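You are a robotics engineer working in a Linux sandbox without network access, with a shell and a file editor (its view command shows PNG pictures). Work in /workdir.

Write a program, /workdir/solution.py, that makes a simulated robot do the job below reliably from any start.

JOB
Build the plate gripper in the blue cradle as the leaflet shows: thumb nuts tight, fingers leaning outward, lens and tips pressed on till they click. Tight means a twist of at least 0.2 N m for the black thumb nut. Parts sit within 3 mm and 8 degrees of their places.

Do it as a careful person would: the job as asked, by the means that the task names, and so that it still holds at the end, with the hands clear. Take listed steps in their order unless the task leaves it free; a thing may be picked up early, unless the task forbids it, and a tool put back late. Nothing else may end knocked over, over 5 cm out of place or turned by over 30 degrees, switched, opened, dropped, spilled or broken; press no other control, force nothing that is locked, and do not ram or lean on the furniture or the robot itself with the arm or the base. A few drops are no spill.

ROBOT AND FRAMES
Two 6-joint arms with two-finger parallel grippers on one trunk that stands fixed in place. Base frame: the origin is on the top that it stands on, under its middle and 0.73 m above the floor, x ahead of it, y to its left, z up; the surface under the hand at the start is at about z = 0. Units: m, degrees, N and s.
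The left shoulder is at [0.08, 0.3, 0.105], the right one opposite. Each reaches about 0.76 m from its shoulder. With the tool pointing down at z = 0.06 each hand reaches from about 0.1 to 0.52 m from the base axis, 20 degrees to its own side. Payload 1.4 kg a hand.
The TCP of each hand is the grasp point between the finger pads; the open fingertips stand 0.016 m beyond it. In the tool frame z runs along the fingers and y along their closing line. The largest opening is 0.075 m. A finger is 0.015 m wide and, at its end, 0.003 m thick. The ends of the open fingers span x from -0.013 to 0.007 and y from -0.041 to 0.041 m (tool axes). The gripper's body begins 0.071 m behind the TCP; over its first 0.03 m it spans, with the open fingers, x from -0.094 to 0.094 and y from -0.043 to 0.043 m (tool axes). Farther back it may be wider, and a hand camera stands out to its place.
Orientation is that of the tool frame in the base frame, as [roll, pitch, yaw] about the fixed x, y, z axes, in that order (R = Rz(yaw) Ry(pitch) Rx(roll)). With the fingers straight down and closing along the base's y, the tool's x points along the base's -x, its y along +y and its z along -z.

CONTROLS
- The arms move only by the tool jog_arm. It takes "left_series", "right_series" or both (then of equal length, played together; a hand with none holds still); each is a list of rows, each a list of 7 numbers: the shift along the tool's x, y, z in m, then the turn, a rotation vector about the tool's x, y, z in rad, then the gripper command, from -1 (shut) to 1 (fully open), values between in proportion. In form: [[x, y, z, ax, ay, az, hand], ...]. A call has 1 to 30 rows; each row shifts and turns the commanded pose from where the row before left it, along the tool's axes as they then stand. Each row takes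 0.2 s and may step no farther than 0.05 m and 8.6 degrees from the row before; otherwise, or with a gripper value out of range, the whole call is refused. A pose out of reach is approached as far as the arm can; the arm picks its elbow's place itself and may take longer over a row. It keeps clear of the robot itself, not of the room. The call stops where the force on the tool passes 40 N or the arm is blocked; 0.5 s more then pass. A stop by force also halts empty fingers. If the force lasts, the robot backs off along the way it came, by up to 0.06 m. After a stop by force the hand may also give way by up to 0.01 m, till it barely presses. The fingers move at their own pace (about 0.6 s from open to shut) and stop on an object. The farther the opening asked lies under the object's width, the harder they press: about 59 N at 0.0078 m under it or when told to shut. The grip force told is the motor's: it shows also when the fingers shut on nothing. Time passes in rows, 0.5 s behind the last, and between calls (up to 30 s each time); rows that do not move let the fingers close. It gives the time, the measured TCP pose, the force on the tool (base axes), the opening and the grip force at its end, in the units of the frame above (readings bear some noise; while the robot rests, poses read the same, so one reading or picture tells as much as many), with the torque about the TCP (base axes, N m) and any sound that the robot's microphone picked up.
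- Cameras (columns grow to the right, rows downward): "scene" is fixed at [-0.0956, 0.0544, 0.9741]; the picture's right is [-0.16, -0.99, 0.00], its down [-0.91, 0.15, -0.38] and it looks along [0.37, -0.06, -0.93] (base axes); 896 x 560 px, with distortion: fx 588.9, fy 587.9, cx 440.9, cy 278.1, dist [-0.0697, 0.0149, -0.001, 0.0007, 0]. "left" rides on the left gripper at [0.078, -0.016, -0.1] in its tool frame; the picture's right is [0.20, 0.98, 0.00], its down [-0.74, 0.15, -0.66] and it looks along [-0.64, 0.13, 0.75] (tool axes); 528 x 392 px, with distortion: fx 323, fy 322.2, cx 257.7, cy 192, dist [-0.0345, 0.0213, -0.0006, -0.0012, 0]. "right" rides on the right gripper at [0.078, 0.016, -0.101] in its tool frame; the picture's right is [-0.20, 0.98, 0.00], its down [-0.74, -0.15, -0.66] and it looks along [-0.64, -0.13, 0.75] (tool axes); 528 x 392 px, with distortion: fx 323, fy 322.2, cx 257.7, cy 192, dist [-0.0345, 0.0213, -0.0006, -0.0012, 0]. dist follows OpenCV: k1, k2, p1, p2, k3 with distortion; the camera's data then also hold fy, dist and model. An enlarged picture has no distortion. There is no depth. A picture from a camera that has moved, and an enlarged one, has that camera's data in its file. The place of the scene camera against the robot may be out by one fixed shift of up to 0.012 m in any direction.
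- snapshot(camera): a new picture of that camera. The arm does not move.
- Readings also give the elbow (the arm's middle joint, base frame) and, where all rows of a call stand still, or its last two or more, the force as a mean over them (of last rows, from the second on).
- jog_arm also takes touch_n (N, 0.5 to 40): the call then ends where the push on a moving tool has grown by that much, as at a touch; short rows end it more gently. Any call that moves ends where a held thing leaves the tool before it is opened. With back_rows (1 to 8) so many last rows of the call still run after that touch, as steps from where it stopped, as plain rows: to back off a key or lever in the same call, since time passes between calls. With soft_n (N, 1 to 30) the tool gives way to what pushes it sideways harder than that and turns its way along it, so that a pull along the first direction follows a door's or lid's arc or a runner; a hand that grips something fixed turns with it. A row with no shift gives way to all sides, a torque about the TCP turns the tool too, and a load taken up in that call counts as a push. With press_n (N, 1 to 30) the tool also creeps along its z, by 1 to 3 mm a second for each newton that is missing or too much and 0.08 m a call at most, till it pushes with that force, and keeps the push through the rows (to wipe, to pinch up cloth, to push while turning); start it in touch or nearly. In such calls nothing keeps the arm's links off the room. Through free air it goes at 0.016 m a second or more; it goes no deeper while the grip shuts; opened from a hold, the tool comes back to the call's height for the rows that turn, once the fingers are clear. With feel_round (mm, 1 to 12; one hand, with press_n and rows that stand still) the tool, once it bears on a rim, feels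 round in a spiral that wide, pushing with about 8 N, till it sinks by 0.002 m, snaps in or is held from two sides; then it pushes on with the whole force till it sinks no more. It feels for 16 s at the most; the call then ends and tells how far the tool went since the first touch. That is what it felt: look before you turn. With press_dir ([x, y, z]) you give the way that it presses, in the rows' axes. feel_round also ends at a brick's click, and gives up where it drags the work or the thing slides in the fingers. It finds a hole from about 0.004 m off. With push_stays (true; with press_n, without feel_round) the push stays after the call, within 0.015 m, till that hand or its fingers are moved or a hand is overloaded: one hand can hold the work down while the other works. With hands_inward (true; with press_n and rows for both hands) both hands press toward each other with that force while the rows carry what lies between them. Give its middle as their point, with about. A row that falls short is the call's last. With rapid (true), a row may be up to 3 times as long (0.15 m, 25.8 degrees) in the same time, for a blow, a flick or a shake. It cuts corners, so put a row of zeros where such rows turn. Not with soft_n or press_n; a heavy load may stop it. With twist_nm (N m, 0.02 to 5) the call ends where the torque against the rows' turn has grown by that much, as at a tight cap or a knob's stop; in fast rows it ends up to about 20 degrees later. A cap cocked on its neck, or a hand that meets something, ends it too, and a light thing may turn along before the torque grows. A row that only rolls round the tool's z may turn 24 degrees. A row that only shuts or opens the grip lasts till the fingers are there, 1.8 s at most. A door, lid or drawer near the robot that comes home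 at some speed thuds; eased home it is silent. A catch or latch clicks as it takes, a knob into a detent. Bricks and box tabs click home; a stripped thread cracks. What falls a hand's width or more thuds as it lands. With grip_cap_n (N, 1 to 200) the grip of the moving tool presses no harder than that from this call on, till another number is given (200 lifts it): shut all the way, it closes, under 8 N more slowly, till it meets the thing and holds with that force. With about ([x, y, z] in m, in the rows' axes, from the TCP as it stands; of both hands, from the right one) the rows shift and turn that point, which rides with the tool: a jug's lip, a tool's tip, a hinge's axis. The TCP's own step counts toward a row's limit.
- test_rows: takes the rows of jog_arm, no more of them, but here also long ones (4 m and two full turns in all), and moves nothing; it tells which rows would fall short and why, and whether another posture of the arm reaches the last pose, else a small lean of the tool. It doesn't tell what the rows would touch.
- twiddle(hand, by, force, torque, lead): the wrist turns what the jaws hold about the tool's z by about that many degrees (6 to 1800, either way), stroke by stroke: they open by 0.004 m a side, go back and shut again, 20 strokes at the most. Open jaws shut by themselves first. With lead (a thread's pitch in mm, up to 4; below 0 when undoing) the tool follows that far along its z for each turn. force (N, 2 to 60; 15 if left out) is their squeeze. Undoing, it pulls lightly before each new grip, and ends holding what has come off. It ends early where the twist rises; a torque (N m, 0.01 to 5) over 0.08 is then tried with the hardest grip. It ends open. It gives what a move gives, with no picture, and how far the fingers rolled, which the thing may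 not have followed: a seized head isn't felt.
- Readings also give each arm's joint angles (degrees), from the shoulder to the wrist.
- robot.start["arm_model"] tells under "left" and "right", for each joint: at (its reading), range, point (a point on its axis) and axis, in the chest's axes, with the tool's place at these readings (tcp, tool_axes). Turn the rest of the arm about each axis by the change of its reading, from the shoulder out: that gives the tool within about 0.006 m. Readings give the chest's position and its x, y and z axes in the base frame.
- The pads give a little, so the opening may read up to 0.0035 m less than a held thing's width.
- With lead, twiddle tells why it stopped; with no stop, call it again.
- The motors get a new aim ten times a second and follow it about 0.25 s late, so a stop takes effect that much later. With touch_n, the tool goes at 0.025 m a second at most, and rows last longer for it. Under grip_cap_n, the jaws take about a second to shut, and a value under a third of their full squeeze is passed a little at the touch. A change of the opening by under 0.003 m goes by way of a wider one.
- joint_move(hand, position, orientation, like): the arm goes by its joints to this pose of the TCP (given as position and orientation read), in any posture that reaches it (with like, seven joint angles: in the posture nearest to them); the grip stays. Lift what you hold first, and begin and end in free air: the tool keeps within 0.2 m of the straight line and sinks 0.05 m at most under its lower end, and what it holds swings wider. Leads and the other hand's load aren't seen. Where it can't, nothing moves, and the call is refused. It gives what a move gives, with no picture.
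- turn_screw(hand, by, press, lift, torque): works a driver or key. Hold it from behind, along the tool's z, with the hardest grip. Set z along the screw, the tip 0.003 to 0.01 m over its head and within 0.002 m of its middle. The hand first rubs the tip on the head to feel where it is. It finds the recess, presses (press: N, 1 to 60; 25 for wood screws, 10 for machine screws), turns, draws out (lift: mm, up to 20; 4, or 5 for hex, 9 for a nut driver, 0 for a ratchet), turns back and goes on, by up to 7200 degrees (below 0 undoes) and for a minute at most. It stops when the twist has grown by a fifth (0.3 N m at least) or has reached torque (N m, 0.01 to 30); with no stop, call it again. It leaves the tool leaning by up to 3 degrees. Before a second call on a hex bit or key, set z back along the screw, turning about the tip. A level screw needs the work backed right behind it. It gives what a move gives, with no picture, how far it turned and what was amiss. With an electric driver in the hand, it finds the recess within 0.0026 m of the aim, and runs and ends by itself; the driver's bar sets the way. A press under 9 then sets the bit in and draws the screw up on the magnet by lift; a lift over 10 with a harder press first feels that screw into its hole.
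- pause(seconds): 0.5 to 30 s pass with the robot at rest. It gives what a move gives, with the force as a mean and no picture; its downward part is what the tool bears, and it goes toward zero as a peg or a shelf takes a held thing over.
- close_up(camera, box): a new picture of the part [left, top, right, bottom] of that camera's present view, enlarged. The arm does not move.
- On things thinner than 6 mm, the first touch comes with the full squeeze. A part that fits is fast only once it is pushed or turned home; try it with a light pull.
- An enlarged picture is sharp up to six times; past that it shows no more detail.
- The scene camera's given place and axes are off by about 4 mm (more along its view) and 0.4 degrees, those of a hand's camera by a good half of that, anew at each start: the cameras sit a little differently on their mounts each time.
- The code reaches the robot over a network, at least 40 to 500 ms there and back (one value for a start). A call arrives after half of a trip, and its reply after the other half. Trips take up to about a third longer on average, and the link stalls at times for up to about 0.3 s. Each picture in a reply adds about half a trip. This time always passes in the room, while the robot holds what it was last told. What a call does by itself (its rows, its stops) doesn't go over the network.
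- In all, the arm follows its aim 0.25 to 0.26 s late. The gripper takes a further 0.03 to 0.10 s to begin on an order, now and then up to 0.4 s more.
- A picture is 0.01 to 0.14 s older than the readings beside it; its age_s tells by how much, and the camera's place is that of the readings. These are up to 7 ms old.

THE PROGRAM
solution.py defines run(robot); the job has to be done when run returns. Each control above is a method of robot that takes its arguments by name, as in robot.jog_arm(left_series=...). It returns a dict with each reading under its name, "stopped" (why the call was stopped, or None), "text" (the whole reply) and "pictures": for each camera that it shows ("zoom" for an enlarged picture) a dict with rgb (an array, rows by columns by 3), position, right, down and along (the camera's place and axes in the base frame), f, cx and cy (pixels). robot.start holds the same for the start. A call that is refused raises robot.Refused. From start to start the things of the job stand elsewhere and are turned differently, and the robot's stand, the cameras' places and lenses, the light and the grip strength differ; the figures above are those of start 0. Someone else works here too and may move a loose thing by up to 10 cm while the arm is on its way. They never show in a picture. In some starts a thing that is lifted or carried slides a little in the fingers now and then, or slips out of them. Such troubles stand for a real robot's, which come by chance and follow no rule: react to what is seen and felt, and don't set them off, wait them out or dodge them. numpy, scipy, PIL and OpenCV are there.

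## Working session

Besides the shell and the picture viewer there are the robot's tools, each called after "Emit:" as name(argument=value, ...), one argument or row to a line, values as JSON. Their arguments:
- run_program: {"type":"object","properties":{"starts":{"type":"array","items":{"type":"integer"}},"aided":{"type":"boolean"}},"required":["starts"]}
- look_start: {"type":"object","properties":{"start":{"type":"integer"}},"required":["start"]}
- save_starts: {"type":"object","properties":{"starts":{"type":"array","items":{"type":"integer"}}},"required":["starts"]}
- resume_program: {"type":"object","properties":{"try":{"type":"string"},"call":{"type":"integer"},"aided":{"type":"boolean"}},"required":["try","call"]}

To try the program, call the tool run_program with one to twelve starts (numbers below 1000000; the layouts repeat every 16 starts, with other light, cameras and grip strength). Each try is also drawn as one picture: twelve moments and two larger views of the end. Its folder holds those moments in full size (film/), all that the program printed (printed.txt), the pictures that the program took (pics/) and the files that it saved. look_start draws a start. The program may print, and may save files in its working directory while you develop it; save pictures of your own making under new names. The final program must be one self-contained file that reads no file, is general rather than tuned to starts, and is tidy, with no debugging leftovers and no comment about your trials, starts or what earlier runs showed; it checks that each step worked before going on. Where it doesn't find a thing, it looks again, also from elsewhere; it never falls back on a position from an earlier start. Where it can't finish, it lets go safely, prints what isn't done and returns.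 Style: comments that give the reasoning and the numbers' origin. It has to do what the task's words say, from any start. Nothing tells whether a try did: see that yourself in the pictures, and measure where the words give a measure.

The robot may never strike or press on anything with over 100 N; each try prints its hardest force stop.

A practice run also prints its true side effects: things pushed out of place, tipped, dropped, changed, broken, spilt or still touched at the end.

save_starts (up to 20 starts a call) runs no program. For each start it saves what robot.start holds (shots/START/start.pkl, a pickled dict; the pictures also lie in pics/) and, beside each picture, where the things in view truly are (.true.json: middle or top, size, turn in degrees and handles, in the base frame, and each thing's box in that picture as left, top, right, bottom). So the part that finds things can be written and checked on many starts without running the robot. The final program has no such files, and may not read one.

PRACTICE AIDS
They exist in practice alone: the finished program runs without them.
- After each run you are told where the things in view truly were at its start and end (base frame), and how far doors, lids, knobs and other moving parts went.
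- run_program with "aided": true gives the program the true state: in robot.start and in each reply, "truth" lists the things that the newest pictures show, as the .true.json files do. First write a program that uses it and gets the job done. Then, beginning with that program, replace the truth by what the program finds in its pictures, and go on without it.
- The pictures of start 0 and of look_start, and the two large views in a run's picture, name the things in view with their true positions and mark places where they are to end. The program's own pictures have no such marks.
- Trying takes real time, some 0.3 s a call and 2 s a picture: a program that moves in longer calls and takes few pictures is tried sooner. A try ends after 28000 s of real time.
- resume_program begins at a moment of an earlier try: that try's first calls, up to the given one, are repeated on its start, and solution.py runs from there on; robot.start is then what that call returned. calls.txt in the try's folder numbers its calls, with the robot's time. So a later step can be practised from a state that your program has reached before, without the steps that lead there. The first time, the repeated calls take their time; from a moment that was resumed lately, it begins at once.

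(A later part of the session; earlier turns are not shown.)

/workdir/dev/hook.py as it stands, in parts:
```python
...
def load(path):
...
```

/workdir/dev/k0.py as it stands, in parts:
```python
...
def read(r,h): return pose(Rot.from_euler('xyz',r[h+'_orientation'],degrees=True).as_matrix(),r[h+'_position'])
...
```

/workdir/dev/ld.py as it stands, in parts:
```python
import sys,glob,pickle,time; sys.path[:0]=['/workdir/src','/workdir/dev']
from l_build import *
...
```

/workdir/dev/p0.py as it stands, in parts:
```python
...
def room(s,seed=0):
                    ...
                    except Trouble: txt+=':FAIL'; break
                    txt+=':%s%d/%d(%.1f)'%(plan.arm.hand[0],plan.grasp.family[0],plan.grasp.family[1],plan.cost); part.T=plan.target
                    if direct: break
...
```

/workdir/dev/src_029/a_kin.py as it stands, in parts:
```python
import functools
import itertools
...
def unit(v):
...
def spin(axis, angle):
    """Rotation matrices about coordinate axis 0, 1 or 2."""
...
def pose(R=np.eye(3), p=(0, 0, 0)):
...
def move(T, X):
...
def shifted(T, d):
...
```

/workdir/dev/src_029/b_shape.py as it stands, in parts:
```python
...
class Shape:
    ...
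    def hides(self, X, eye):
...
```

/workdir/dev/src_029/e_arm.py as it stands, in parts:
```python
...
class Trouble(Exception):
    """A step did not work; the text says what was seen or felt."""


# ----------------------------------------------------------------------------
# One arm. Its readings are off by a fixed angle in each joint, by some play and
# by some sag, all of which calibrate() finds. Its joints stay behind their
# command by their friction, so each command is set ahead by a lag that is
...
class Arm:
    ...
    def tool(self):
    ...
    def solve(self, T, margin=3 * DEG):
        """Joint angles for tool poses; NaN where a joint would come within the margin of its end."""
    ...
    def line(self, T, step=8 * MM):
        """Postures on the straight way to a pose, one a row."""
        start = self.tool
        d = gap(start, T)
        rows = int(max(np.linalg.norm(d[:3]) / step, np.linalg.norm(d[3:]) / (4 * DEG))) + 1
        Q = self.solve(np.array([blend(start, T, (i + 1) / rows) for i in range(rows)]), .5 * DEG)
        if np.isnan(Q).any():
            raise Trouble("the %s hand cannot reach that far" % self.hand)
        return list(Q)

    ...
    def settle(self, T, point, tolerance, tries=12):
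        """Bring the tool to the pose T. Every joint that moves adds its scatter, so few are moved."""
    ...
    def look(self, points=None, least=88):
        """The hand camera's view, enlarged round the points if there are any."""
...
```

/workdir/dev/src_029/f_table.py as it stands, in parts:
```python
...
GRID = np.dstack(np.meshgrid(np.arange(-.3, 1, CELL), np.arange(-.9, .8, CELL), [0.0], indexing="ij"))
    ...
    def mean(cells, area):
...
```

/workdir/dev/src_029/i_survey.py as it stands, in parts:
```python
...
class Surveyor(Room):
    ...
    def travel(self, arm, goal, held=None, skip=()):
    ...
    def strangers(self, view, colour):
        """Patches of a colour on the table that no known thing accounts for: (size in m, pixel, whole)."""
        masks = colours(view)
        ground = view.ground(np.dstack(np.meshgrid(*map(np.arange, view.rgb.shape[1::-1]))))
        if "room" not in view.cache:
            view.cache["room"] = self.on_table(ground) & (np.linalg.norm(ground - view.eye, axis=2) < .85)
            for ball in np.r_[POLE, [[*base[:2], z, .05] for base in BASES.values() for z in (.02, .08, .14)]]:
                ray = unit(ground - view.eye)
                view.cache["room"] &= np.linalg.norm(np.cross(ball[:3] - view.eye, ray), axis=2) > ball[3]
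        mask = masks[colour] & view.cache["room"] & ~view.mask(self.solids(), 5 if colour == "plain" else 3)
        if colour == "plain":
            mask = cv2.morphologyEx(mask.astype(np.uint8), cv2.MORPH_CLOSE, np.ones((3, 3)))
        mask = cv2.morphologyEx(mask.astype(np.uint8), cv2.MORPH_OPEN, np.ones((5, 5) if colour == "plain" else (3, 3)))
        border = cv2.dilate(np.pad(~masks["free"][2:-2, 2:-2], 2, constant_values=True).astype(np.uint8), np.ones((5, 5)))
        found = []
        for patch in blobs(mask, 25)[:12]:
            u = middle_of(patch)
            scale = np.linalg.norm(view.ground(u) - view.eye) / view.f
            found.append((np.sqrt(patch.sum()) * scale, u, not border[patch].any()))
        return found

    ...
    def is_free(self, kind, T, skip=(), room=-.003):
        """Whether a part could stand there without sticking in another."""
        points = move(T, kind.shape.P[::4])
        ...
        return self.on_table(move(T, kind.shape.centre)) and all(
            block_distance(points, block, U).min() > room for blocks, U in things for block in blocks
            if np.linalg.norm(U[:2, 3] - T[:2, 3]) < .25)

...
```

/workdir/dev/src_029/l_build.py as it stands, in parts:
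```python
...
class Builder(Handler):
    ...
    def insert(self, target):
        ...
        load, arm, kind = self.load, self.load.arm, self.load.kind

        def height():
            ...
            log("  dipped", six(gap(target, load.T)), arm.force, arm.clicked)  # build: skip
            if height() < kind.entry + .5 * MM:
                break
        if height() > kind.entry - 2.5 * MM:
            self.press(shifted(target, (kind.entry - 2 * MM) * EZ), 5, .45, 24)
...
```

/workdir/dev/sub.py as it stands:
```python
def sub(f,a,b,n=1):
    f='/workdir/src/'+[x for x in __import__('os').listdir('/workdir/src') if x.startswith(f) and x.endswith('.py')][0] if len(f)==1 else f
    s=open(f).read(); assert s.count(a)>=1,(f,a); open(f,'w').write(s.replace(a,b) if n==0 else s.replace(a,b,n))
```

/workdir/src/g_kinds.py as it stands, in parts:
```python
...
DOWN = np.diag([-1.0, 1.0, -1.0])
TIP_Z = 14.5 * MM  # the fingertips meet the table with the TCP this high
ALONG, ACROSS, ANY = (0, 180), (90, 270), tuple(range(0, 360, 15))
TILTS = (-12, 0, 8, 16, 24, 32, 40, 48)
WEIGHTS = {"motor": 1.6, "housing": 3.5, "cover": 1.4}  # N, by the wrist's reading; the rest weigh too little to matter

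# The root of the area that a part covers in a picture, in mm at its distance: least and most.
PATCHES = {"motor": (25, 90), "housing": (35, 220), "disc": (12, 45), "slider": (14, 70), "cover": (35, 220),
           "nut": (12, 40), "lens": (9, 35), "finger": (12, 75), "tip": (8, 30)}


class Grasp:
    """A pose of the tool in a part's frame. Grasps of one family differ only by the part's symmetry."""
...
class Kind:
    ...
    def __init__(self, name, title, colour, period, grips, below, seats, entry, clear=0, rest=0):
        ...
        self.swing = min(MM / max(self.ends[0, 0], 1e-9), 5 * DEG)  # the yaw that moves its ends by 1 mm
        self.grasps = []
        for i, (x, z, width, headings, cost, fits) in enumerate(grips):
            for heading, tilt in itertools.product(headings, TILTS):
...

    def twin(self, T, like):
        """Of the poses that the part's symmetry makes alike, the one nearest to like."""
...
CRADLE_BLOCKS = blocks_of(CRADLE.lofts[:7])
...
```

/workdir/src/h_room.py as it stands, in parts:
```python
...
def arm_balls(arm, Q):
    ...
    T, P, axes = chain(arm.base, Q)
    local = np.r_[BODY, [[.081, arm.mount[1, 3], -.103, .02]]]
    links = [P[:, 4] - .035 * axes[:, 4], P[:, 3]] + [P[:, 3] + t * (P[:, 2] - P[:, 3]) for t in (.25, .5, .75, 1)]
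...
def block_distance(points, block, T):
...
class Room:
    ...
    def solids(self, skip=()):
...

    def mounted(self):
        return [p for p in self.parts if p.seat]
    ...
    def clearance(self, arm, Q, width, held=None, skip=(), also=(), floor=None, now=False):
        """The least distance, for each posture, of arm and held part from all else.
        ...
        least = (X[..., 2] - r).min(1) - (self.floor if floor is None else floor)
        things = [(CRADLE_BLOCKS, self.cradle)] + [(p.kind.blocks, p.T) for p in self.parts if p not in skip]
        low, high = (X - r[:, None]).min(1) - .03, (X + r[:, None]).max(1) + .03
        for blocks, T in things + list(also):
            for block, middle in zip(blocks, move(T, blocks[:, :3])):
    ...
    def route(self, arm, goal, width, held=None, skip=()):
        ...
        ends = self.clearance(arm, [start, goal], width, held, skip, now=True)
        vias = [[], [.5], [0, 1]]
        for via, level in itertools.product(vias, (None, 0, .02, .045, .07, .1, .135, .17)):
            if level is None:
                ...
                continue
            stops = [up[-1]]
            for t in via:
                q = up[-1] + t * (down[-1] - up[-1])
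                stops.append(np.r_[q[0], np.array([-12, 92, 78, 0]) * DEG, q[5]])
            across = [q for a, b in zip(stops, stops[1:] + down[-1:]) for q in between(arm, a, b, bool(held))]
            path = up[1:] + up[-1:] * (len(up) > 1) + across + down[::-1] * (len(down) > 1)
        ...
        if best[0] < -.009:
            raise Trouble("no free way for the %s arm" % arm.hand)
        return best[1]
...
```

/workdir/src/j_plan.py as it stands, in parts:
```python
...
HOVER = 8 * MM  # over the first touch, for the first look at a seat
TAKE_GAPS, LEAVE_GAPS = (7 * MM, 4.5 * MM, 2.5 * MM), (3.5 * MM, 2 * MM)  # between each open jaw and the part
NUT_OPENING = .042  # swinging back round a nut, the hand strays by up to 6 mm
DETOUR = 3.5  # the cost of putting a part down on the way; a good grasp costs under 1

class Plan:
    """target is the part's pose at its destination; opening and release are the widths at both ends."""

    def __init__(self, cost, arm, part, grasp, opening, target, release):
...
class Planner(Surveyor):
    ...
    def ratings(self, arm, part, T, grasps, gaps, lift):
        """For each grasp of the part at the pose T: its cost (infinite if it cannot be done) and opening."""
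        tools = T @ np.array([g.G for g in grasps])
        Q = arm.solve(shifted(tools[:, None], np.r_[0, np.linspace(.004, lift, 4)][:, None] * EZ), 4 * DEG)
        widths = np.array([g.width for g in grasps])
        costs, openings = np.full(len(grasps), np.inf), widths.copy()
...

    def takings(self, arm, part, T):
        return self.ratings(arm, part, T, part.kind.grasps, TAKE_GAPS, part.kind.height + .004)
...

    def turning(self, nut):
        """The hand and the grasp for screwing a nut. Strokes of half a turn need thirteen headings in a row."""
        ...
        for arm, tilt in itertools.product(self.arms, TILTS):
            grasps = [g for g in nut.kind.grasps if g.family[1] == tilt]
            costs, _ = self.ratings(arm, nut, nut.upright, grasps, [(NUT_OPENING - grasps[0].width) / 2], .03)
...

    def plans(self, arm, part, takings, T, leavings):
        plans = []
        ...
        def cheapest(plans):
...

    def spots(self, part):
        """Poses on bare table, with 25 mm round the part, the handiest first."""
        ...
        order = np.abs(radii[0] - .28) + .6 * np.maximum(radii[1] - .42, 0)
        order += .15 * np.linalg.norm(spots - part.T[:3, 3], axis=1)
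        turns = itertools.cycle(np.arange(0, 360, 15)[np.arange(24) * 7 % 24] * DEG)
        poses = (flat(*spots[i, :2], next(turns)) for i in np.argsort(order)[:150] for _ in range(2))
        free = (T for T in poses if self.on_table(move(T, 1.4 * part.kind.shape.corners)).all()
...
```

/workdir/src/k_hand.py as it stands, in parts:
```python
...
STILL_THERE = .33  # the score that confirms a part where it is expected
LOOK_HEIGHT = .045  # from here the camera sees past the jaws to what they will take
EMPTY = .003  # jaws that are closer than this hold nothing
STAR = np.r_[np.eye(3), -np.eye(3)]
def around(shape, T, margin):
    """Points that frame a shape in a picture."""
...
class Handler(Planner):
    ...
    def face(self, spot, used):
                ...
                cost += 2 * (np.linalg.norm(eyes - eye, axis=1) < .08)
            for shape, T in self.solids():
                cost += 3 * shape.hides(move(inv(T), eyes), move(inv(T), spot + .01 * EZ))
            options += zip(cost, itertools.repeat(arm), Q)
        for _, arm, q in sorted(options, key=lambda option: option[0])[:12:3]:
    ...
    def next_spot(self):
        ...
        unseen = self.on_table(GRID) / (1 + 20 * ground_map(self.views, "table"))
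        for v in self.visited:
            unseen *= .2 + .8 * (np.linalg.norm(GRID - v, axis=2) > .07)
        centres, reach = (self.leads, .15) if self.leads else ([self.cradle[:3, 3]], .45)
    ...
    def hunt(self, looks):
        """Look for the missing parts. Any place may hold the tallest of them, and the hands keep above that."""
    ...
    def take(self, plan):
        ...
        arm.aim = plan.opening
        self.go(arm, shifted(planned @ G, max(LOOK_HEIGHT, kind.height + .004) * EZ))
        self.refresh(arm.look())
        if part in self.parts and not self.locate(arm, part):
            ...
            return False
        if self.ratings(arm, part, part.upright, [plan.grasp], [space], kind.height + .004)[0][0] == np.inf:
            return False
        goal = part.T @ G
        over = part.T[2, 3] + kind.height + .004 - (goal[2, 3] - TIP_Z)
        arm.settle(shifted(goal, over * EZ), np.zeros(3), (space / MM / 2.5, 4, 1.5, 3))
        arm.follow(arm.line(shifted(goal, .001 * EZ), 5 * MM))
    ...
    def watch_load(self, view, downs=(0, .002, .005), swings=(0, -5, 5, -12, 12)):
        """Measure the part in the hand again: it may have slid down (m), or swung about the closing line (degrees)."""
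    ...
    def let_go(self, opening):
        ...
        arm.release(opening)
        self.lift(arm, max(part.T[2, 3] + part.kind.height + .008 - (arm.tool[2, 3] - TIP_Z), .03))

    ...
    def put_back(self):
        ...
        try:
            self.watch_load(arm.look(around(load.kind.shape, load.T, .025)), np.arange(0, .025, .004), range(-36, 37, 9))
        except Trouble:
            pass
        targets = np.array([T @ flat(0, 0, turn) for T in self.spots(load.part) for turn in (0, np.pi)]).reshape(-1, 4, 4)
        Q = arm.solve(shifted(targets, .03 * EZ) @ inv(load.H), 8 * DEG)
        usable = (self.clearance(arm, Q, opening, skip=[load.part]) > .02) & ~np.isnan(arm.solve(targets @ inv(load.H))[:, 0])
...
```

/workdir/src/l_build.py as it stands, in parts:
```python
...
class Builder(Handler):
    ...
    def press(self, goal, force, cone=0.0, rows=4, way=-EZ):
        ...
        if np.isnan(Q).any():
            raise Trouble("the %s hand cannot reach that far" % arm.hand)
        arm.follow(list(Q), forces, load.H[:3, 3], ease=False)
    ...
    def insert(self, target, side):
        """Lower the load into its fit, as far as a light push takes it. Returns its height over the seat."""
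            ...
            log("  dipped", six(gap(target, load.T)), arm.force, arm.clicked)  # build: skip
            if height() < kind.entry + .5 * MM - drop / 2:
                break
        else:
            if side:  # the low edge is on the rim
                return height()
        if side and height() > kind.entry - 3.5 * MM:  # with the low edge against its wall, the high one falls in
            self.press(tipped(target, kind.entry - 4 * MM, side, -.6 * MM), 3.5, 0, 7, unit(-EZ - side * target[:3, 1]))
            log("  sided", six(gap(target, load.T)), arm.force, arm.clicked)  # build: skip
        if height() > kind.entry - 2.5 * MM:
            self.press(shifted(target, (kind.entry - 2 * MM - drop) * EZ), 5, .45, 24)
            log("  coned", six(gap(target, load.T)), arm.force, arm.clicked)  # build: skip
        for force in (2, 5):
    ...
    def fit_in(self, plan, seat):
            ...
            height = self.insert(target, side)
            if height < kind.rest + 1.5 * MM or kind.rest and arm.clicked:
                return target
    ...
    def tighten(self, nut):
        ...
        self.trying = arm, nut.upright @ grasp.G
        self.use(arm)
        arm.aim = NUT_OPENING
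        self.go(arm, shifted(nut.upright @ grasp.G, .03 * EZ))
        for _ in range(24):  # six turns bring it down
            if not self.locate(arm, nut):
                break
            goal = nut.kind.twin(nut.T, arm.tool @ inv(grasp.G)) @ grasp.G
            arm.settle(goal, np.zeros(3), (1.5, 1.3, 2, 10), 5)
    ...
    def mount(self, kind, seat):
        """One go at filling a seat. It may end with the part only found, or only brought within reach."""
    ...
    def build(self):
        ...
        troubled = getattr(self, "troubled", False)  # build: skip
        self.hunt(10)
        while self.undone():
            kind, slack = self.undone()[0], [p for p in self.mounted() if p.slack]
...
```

View /workdir/pics/m0.png

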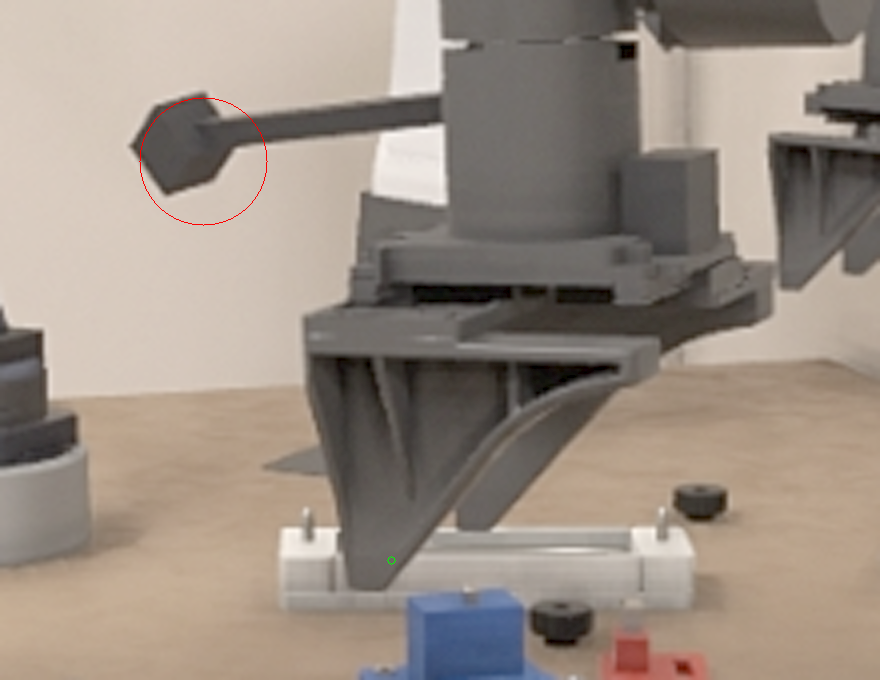

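```bash
cd /workdir; cat > /tmp/e.py <<'EOF'
import sys; sys.path.insert(0,'/workdir/dev')
from sub import sub
sub('e','''    """A step did not work; the text says what was seen or felt."""
''','''    """A step did not work; the text says what was seen or felt."""


class NoWay(Trouble):
    """A move was not begun, for want of reach or room."""
''')
sub('e','raise Trouble("the %s hand cannot reach that far" % self.hand)','raise NoWay("the %s hand cannot reach that far" % self.hand)')
sub('k','raise Trouble("the %s hand cannot reach that far" % arm.hand)','raise NoWay("the %s hand cannot reach that far" % arm.hand)')
sub('l','raise Trouble("the %s hand cannot reach that far" % arm.hand)','raise NoWay("the %s hand cannot reach that far" % arm.hand)')
sub('h','raise Trouble("no free way','raise NoWay("no free way')
sub('h','[[.081, arm.mount[1, 3], -.103, .02]]','[[.084, arm.mount[1, 3], -.108, .0165]]')
sub('h','''        vias = [[], [.5], [0, 1]]
        for via''','''        ends_of_swing = [(q[0], q[5]) for q in (start, goal)]  # stops on the way, drawn in: (azimuth, roll)
        vias = [[], [np.mean(ends_of_swing, 0)], ends_of_swing]
        vias += [[(arm.side * azimuth * DEG, q[5]) for q in (start, goal)] for azimuth in (-30, 10)]
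        for via''')
sub('h','''            stops = [up[-1]]
            for t in via:
                q = up[-1] + t * (down[-1] - up[-1])
                stops.append(np.r_[q[0], np.array([-12, 92, 78, 0]) * DEG, q[5]])
''','''            stops = [up[-1]] + [np.r_[azimuth, np.array([-12, 92, 78, 0]) * DEG, roll] for azimuth, roll in via]
''')
sub('i','''                ray = unit(ground - view.eye)
                view.cache["room"] &= np.linalg.norm(np.cross(ball[:3] - view.eye, ray), axis=2) > ball[3]
''','''                ray, way = unit(ground - view.eye), ball[:3] - view.eye
                view.cache["room"] &= (np.linalg.norm(np.cross(way, ray), axis=2) > ball[3]) | (ray @ way < 0)
''')
sub('k','''            self.use(arm)
            if self.clearance(arm, q, 0, now=True)[0] > .015:
                arm.aim = 0.0
                self.travel(arm, q)
                return arm
        return None
''','''            with contextlib.suppress(NoWay):
                self.use(arm)
                arm.aim = 0.0
                self.travel(arm, q)
                return arm
        return None
''')
sub('a','import functools','import contextlib\nimport functools')
sub('k','''        try:
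            self.watch_load(arm.look(around(load.kind.shape, load.T, .025)), np.arange(0, .025, .004), range(-36, 37, 9))
        except Trouble:
            pass
''','''        with contextlib.suppress(Trouble):
            self.watch_load(arm.look(around(load.kind.shape, load.T, .025)), np.arange(0, .025, .004), range(-36, 37, 9))
''')
sub('k','''        for v in self.visited:
            unseen *=''','''        for blocks, T in self.blocks():
            for block in blocks:
                unseen *= block_distance(GRID, block, T) > .02
        for v in self.visited:
            unseen *=''')
sub('h','''    def mounted(self):''','''    def blocks(self, skip=()):
        return [(CRADLE_BLOCKS, self.cradle)] + [(p.kind.blocks, p.T) for p in self.parts if p not in skip]

    def mounted(self):''')
sub('h','''        things = [(CRADLE_BLOCKS, self.cradle)] + [(p.kind.blocks, p.T) for p in self.parts if p not in skip]
''','')
sub('h','for blocks, T in things + list(also):','for blocks, T in self.blocks(skip) + list(also):')
sub('i','''        things = [(CRADLE_BLOCKS, self.cradle)] + [(p.kind.blocks, p.T) for p in self.parts if p not in skip]
''','')
sub('i','for blocks, U in things for block','for blocks, U in self.blocks(skip) for block')
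sub('h','''    def mounted(self):''','''    def hidden(self, spot, eyes, skip=()):
        """From which of the eyes a spot cannot be seen."""
        return np.any([shape.hides(move(inv(T), eyes), move(inv(T), spot)) for shape, T in self.solids(skip)], 0)

    def mounted(self):''')
sub('k','''            for shape, T in self.solids():
                cost += 3 * shape.hides(move(inv(T), eyes), move(inv(T), spot + .01 * EZ))
            options += zip(cost, itertools''','''            options += zip(cost + 3 * self.hidden(spot + .01 * EZ, eyes), itertools''')

# grasps
s=open('/workdir/src/g_kinds.py').read()
a=s.index('        self.grasps = []\n'); b=s.index('    def twin(')
s=s[:a]+'''        self.grasps = self.grasps_of(grips, TILTS, (0,))
        self.stretches = self.grasps_of(grips, STEEP, (0,)) + self.grasps_of([(*TOPS[name], 1, False)], STEEP, BANKS)

    def grasps_of(self, grips, tilts, banks):
        grasps = []
        for (x, z, width, headings, cost, fits), tilt, bank in itertools.product(grips, tilts, banks):
            s, c = np.sin(tilt * DEG), np.cos(tilt * DEG)
            pad = np.array([(5 * s - 1) * MM, 0, TIP_Z - 4 * MM])  # on the part's axis
            low = 4 * MM * c + max((6.7 * MM - pad[0]) * s, (-6 * MM - pad[0]) * s)  # down to the lowest corner
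            for heading in headings:
                R = spin(2, heading * DEG) @ spin(1, -tilt * DEG) @ DOWN @ spin(2, bank * DEG)
                G = pose(R, np.array([x * MM, 0, z * MM + low]) - R @ pad)
                family = (x, z, width, bank, tilt, heading % self.period if self.period else 0)
                grasps.append(Grasp(G, width * MM, cost + ((tilt - 6) / 22) ** 2 + (bank / 15) ** 2, family, fits))
        return grasps

'''+s[b:]
s=s.replace('''TILTS = (-12, 0, 8, 16, 24, 32, 40, 48)
''','''TILTS = (-12, 0, 8, 16, 24, 32, 40, 48)
# A part beyond that reach is pinched by its top, with the tool nearly level and rolled to keep the camera off the table.
STEEP, BANKS = (48, 52, 56, 60, 64), (-30, -20, -10, 0, 10, 20, 30)
TOPS = {"motor": (0, 26, 28, ALONG), "housing": (0, 16, 52, ALONG), "disc": (0, 9, 28, ACROSS), "slider": (9, 24, 12, ALONG),
        "cover": (0, 13, 22, ANY), "nut": (0, 9, 25, ANY), "lens": (0, 5.5, 22, ANY), "finger": (14, 54.5, 7.9, ANY),
        "tip": (0, 9, 17, ANY)}
''')
open('/workdir/src/g_kinds.py','w').write(s)
s=open('/workdir/src/j_plan.py').read()
a=s.index('    def takings('); b=s.index('    def turning(')
s=s[:a]+'''    def takings(self, arm, part, T, grasps):
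        """(cost, grasp, opening) for each grasp that takes the part from the pose T. The camera should see it."""
        tools = T @ np.array([g.G for g in grasps])
        costs, openings = self.ratings(arm, part, T, grasps, TAKE_GAPS, rise_over(part.kind, T, tools))
        for height in (0, LOOK_HEIGHT):
            eyes = (tools @ arm.mount)[:, :3, 3] + height * EZ
            costs += 1.5 * self.hidden(move(T, part.kind.shape.centre), eyes, [part])
        return [taking for taking in zip(costs, grasps, openings) if taking[0] < np.inf]

    def leavings(self, arm, part, T, grasps):
        """The best grasp of each family for leaving the part at T: family -> (cost, grasp, opening)."""
        lift = part.kind.clear + HOVER if T[2, 3] else .02
        costs, openings = self.ratings(arm, part, T, grasps, LEAVE_GAPS, max(lift, .02))
        return {grasps[i].family: (costs[i] + grasps[i].cost, grasps[i], openings[i])
                for i in np.argsort(-costs) if costs[i] < np.inf}

'''+s[b:]
a=s.index('    def plans('); b=s.index('    def spots(')
s=s[:a]+'''    def cheapest(self, part, T, takings, leavings):
        """The best plan that joins one arm's taking of the part to its leaving it at T."""
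        best = Plan(np.inf, *[None] * 6)
        for arm in takings:
            for cost, grasp, opening in takings[arm]:
                more, last, release = leavings[arm].get(grasp.family, (np.inf, None, None))
                if .6 * cost + more < best.cost:
                    best = Plan(.6 * cost + more, arm, part, grasp, opening, T @ last.G @ inv(grasp.G), release)
        return best

    def plan(self, part, seat):
        """The best way to the seat, or else to a free spot from which there is a good one: (plan, is direct)."""
        kind = part.kind
        at_seat = {arm: self.leavings(arm, part, seat, [g for g in kind.grasps if g.fits]) for arm in self.arms}
        for grasps in (kind.grasps, kind.stretches):
            takings = {arm: ways for arm in self.arms if (ways := self.takings(arm, part, part.upright, grasps))}
            if takings:
                break
        families = {grasp.family for ways in takings.values() for _, grasp, _ in ways}
        grasps = [g for g in grasps if g.family in families]
        direct = self.cheapest(part, seat, takings, at_seat)
        best = (direct.cost, direct, True)
        enough = DETOUR + 1 + min([way[0] for ways in at_seat.values() for way in ways.values()], default=np.inf)
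        for i, T in enumerate(self.spots(part) if takings and direct.cost > enough else []):
            first = self.cheapest(part, T, takings, {arm: self.leavings(arm, part, T, grasps) for arm in takings})
            if first.cost < np.inf:
                second = self.cheapest(part, seat, {a: self.takings(a, part, T, kind.grasps) for a in self.arms}, at_seat)
                best = min(best, (DETOUR + .3 * first.cost + second.cost, first, False), key=lambda b: b[0])
            if best[0] < enough + i / 4:  # the longer the search, the less choosy
                break
        if best[0] == np.inf:
            raise Trouble("neither hand can bring the %s to its place" % kind.title)
        return best[1:]

'''+s[b:]
s=s.replace('g.family[1] == tilt','g.family[4] == tilt')
s=s.replace('''        Q = arm.solve(shifted(tools[:, None], np.r_[0, np.linspace(.004, lift, 4)][:, None] * EZ), 4 * DEG)
''','''        heights = np.r_[[0 * tools[:, 0, 0]], np.linspace(.004, lift + 0 * tools[:, 0, 0], 4)].T
        Q = arm.solve(shifted(tools[:, None], heights[..., None] * EZ), 4 * DEG)
''')
s=s.replace('''        order += .15 * np.linalg.norm(spots - part.T[:3, 3], axis=1)
''','''        order += .15 * np.linalg.norm(spots - part.T[:3, 3], axis=1)
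        order += 2 * np.maximum(.2 - np.linalg.norm(spots - POLE[0, :3], axis=1), 0)
''')
s=s.replace('''

class Plan:''','''

def rise_over(kind, T, tools):
    """How far tools must rise for their fingertips to be 10 mm over a part."""
    return move(T, kind.shape.corners)[:, 2].max() + .01 - tools[..., 2, 3] - TIP_Z * tools[..., 2, 2]


class Plan:''')
s=s.replace('TAKE_GAPS, LEAVE_GAPS =','LOOK_HEIGHT = .045  # from here the camera sees past the jaws to what they will take\nTAKE_GAPS, LEAVE_GAPS =',1)
open('/workdir/src/j_plan.py','w').write(s)
sub('k','LOOK_HEIGHT = .045  # from here the camera sees past the jaws to what they will take\n','')
sub('k','''        self.go(arm, shifted(planned @ G, max(LOOK_HEIGHT, kind.height + .004) * EZ))
''','''        over = rise_over(kind, planned, planned @ G)
        self.go(arm, shifted(planned @ G, max(over, LOOK_HEIGHT * (planned @ G)[2, 2] ** 2) * EZ))
''')
sub('k','[space], kind.height + .004)[0][0]','[space], over)[0][0]')
sub('k','''        over = part.T[2, 3] + kind.height + .004 - (goal[2, 3] - TIP_Z)
        arm.settle(shifted(goal, over * EZ)''','''        arm.settle(shifted(goal, (over - .003) * EZ)''')
sub('k','''max(part.T[2, 3] + part.kind.height + .008 - (arm.tool[2, 3] - TIP_Z), .03)''','max(rise_over(part.kind, part.T, arm.tool), .03)')
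# slider
sub('l','''            if height() < kind.entry + .5 * MM - drop / 2:
                break
        else:
            if side:  # the low edge is on the rim
                return height()
''','''            if height() < kind.entry + .5 * MM:
                break
''')
sub('l','''            log("  sided", six(gap(target, load.T)), arm.force, arm.clicked)  # build: skip
''','''            log("  sided", six(gap(target, load.T)), arm.force, arm.clicked)  # build: skip
            if height() > kind.entry - MM and side * (inv(target) @ load.T)[1, 3] < -3 * MM:  # it met no wall
                return height()
''')
sub('l','if height < kind.rest + 1.5 * MM or','if height < min(kind.rest + 2.5 * MM, (kind.rest + kind.entry) / 2) or')
sub('l','''        self.hunt(10)
        while''','''        with contextlib.suppress(NoWay):
            self.hunt(10)
        while''')
sub('/workdir/dev/p0.py',"plan.grasp.family[0],plan.grasp.family[1]","plan.grasp.family[1],plan.grasp.family[4]")
EOF
python /tmp/e.py; cd dev; (python p0.py 0 0 1 2 3 4 5 6 7 > /tmp/a.txt 2>&1 &  python p0.py 0 8 9 10 11 12 13 14 15 > /tmp/b.txt 2>&1; wait); cat /tmp/a.txt /tmp/b.txt | sed -E 's/ [a-z]{3}:[lr][0-9]+\/-?[0-9]+\(0\.[0-9]\)( |$)/ /g; s/ [a-z]{3}:[lr][0-9]+\/-?[0-9]+\(0\.[0-9]\)( |$)/ /g;s/ [a-z]{3}:[lr][0-9]+\/-?[0-9]+\(0\.[0-9]\)( |$)/ /g'
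```

```text
0 19s nut:r5/8(0.0) 
1 28s nut:l5/16(0.6) fin:r5/-12(0.8):l5/16(0.4) 
2 46s dis:l1/0(0.6):r1/0(0.4) fin:r54/8(2.2):r5/8(0.5) fin:r54/8(2.3):l5/8(0.1) 
3 23s sli:r9/40(3.9):r9/8(0.3) cov:r8/32(2.3) fin:r54/8(2.2):r5/16(0.4) fin:r54/52(7.9):r5/8(0.2) tip:r2/24(1.4) 
4 23s dis:FAIL fin:r5/16(0.3) 
5 21s mot:l19/24(1.6) dis:l1/32(3.0) fin:r5/8(0.1) 
6 28s nut:r5/8(0.2) fin:r5/40(3.1) 
7 20s nut:l5/16(0.6) 
8 14s sli:r9/40(3.9):r9/8(0.1) tip:r2/24(1.3) 
9 15s nut:l5/16(0.5) 
10 22s dis:r1/24(1.6) fin:r25/0(1.5):r5/16(0.7) 
11 15s nut:l5/8(0.0) fin:r5/24(1.4) 
12 19s nut:r5/8(0.2) 
13 56s nut:r5/24(1.2) len:r2/24(1.2) fin:r5/32(2.3):r5/0(0.3) tip:r9/56(9.7):r2/8(0.0)
14 22s sli:r9/32(2.2) fin:r25/0(2.4) 
15 41s nut:r5/8(0.0) fin:r5/0(0.6):l5/0(0.2) 
```

```bash
cd /workdir; wc -l src/*.py; cat src/j_plan.py
```

```text
   161 src/a_kin.py
   111 src/b_shape.py
   193 src/c_vision.py
    53 src/d_parts.py
   308 src/e_arm.py
    79 src/f_table.py
   107 src/g_kinds.py
   226 src/h_room.py
   213 src/i_survey.py
   135 src/j_plan.py
   278 src/k_hand.py
   346 src/l_build.py
  2210 total
from i_survey import *  # build: skip


# ----------------------------------------------------------------------------
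# Choosing a hand and a grasp that suit both where a part is and where it goes
# ----------------------------------------------------------------------------

HOVER = 8 * MM  # over the first touch, for the first look at a seat
LOOK_HEIGHT = .045  # from here the camera sees past the jaws to what they will take
TAKE_GAPS, LEAVE_GAPS = (7 * MM, 4.5 * MM, 2.5 * MM), (3.5 * MM, 2 * MM)  # between each open jaw and the part
NUT_OPENING = .042  # swinging back round a nut, the hand strays by up to 6 mm
DETOUR = 3.5  # the cost of putting a part down on the way; a good grasp costs under 1


def rise_over(kind, T, tools):
    """How far tools must rise for their fingertips to be 10 mm over a part."""
    return move(T, kind.shape.corners)[:, 2].max() + .01 - tools[..., 2, 3] - TIP_Z * tools[..., 2, 2]


class Plan:
    """target is the part's pose at its destination; opening and release are the widths at both ends."""

    def __init__(self, cost, arm, part, grasp, opening, target, release):
        self.cost, self.arm, self.part, self.grasp = cost, arm, part, grasp
        self.opening, self.target, self.release = opening, target, release


class Planner(Surveyor):
    def __init__(self, robot):
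        super().__init__(robot)
        self.failures = []  # (arm, pose of its tool) for each grasp that went wrong

    def ratings(self, arm, part, T, grasps, gaps, lift):
        """For each grasp of the part at the pose T: its cost (infinite if it cannot be done) and opening."""
        tools = T @ np.array([g.G for g in grasps])
        heights = np.r_[[0 * tools[:, 0, 0]], np.linspace(.004, lift + 0 * tools[:, 0, 0], 4)].T
        Q = arm.solve(shifted(tools[:, None], heights[..., None] * EZ), 4 * DEG)
        widths = np.array([g.width for g in grasps])
        costs, openings = np.full(len(grasps), np.inf), widths.copy()
        reachable = ~np.isnan(Q).any((1, 2))
        for width, space in itertools.product(set(widths), gaps):
            i = np.flatnonzero(reachable & (widths == width) & (costs > .3))
            opening = min(width + 2 * space, FULL_OPENING)
            room = self.clearance(arm, Q[i, 1:], opening, skip=[part], floor=-1).reshape(-1, 4).min(1)
            own = self.clearance(arm, Q[i, 0], opening, skip=[part], also=[(part.kind.blocks, T)], floor=0)
            cost = (np.maximum(6 - room / MM, 0) / 3) ** 2 + (gaps[0] - space) / (4 * MM)
            better = (room > 1.2 * MM) & (own > .7 * MM) & (cost < costs[i])
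            costs[i[better]], openings[i[better]] = cost[better], opening
        # A stretched arm is soft, and a joint near its end leaves no room for corrections.
        read = np.nan_to_num(Q) - arm.errors[0]
        spare = np.minimum(read - LIMITS[:, 0], LIMITS[:, 1] - read).min((1, 2)) / DEG
        radius = np.linalg.norm(tools[:, :2, 3] - arm.base[:2], axis=1)
        costs += (np.maximum(10 - spare, 0) / 8) ** 2 + (np.maximum(radius - .35, 0) / .2) ** 2
        for failed in (U for a, U in self.failures if a is arm):  # like within about 20 mm or 25 degrees
            costs += 2.5 * np.exp(-np.sum(((tools - failed) * [1.6, 1.6, 1.6, 50]) ** 2, axis=(1, 2)))
        return costs + (read[:, 0, 4] / (70 * DEG)) ** 2 + (read[:, 0, 5] / (250 * DEG)) ** 2, openings

    def takings(self, arm, part, T, grasps):
        """(cost, grasp, opening) for each grasp that takes the part from the pose T. The camera should see it."""
        tools = T @ np.array([g.G for g in grasps])
        costs, openings = self.ratings(arm, part, T, grasps, TAKE_GAPS, rise_over(part.kind, T, tools))
        for height in (0, LOOK_HEIGHT):
            eyes = (tools @ arm.mount)[:, :3, 3] + height * EZ
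            costs += 1.5 * self.hidden(move(T, part.kind.shape.centre), eyes, [part])
        return [taking for taking in zip(costs, grasps, openings) if taking[0] < np.inf]

    def leavings(self, arm, part, T, grasps):
        """The best grasp of each family for leaving the part at T: family -> (cost, grasp, opening)."""
        lift = part.kind.clear + HOVER if T[2, 3] else .02
        costs, openings = self.ratings(arm, part, T, grasps, LEAVE_GAPS, max(lift, .02))
        return {grasps[i].family: (costs[i] + grasps[i].cost, grasps[i], openings[i])
                for i in np.argsort(-costs) if costs[i] < np.inf}

    def turning(self, nut):
        """The hand and the grasp for screwing a nut. Strokes of half a turn need thirteen headings in a row."""
        options = []
        for arm, tilt in itertools.product(self.arms, TILTS):
            grasps = [g for g in nut.kind.grasps if g.family[4] == tilt]
            costs, _ = self.ratings(arm, nut, nut.upright, grasps, [(NUT_OPENING - grasps[0].width) / 2], .03)
            i = costs.argmin()
            free = np.roll(costs < np.inf, -i)
            run = np.argmin(np.r_[free, False]) + np.argmin(np.r_[free[::-1], False])
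            if run > 2:
                options.append((costs[i] + grasps[i].cost + (max(13 - run, 0) / 4) ** 2, arm, grasps[i]))
        if not options:
            raise Trouble("neither hand can turn the thumb nut")
        return min(options, key=lambda option: option[0])[1:]

    def cheapest(self, part, T, takings, leavings):
        """The best plan that joins one arm's taking of the part to its leaving it at T."""
        best = Plan(np.inf, *[None] * 6)
        for arm in takings:
            for cost, grasp, opening in takings[arm]:
                more, last, release = leavings[arm].get(grasp.family, (np.inf, None, None))
                if .6 * cost + more < best.cost:
                    best = Plan(.6 * cost + more, arm, part, grasp, opening, T @ last.G @ inv(grasp.G), release)
        return best

    def plan(self, part, seat):
        """The best way to the seat, or else to a free spot from which there is a good one: (plan, is direct)."""
        kind = part.kind
        at_seat = {arm: self.leavings(arm, part, seat, [g for g in kind.grasps if g.fits]) for arm in self.arms}
        for grasps in (kind.grasps, kind.stretches):
            takings = {arm: ways for arm in self.arms if (ways := self.takings(arm, part, part.upright, grasps))}
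            if takings:
                break
        families = {grasp.family for ways in takings.values() for _, grasp, _ in ways}
        grasps = [g for g in grasps if g.family in families]
        direct = self.cheapest(part, seat, takings, at_seat)
        best = (direct.cost, direct, True)
        enough = DETOUR + 1 + min([way[0] for ways in at_seat.values() for way in ways.values()], default=np.inf)
        for i, T in enumerate(self.spots(part) if takings and direct.cost > enough else []):
            first = self.cheapest(part, T, takings, {arm: self.leavings(arm, part, T, grasps) for arm in takings})
            if first.cost < np.inf:
                second = self.cheapest(part, seat, {a: self.takings(a, part, T, kind.grasps) for a in self.arms}, at_seat)
                best = min(best, (DETOUR + .3 * first.cost + second.cost, first, False), key=lambda b: b[0])
            if best[0] < enough + i / 4:  # the longer the search, the less choosy
                break
        if best[0] == np.inf:
            raise Trouble("neither hand can bring the %s to its place" % kind.title)
        return best[1:]

    def spots(self, part):
        """Poses on bare table, with 25 mm round the part, the handiest first."""
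        spots = GRID[::8, ::8].reshape(-1, 3)
        radii = np.sort([np.linalg.norm(spots - arm.base, axis=1) for arm in self.arms], 0)
        order = np.abs(radii[0] - .28) + .6 * np.maximum(radii[1] - .42, 0)
        order += .15 * np.linalg.norm(spots - part.T[:3, 3], axis=1)
        order += 2 * np.maximum(.2 - np.linalg.norm(spots - POLE[0, :3], axis=1), 0)
        turns = itertools.cycle(np.arange(0, 360, 15)[np.arange(24) * 7 % 24] * DEG)
        poses = (flat(*spots[i, :2], next(turns)) for i in np.argsort(order)[:150] for _ in range(2))
        free = (T for T in poses if self.on_table(move(T, 1.4 * part.kind.shape.corners)).all()
                and self.is_free(part.kind, T, [part], .025))
        return itertools.islice(free, 40)
```

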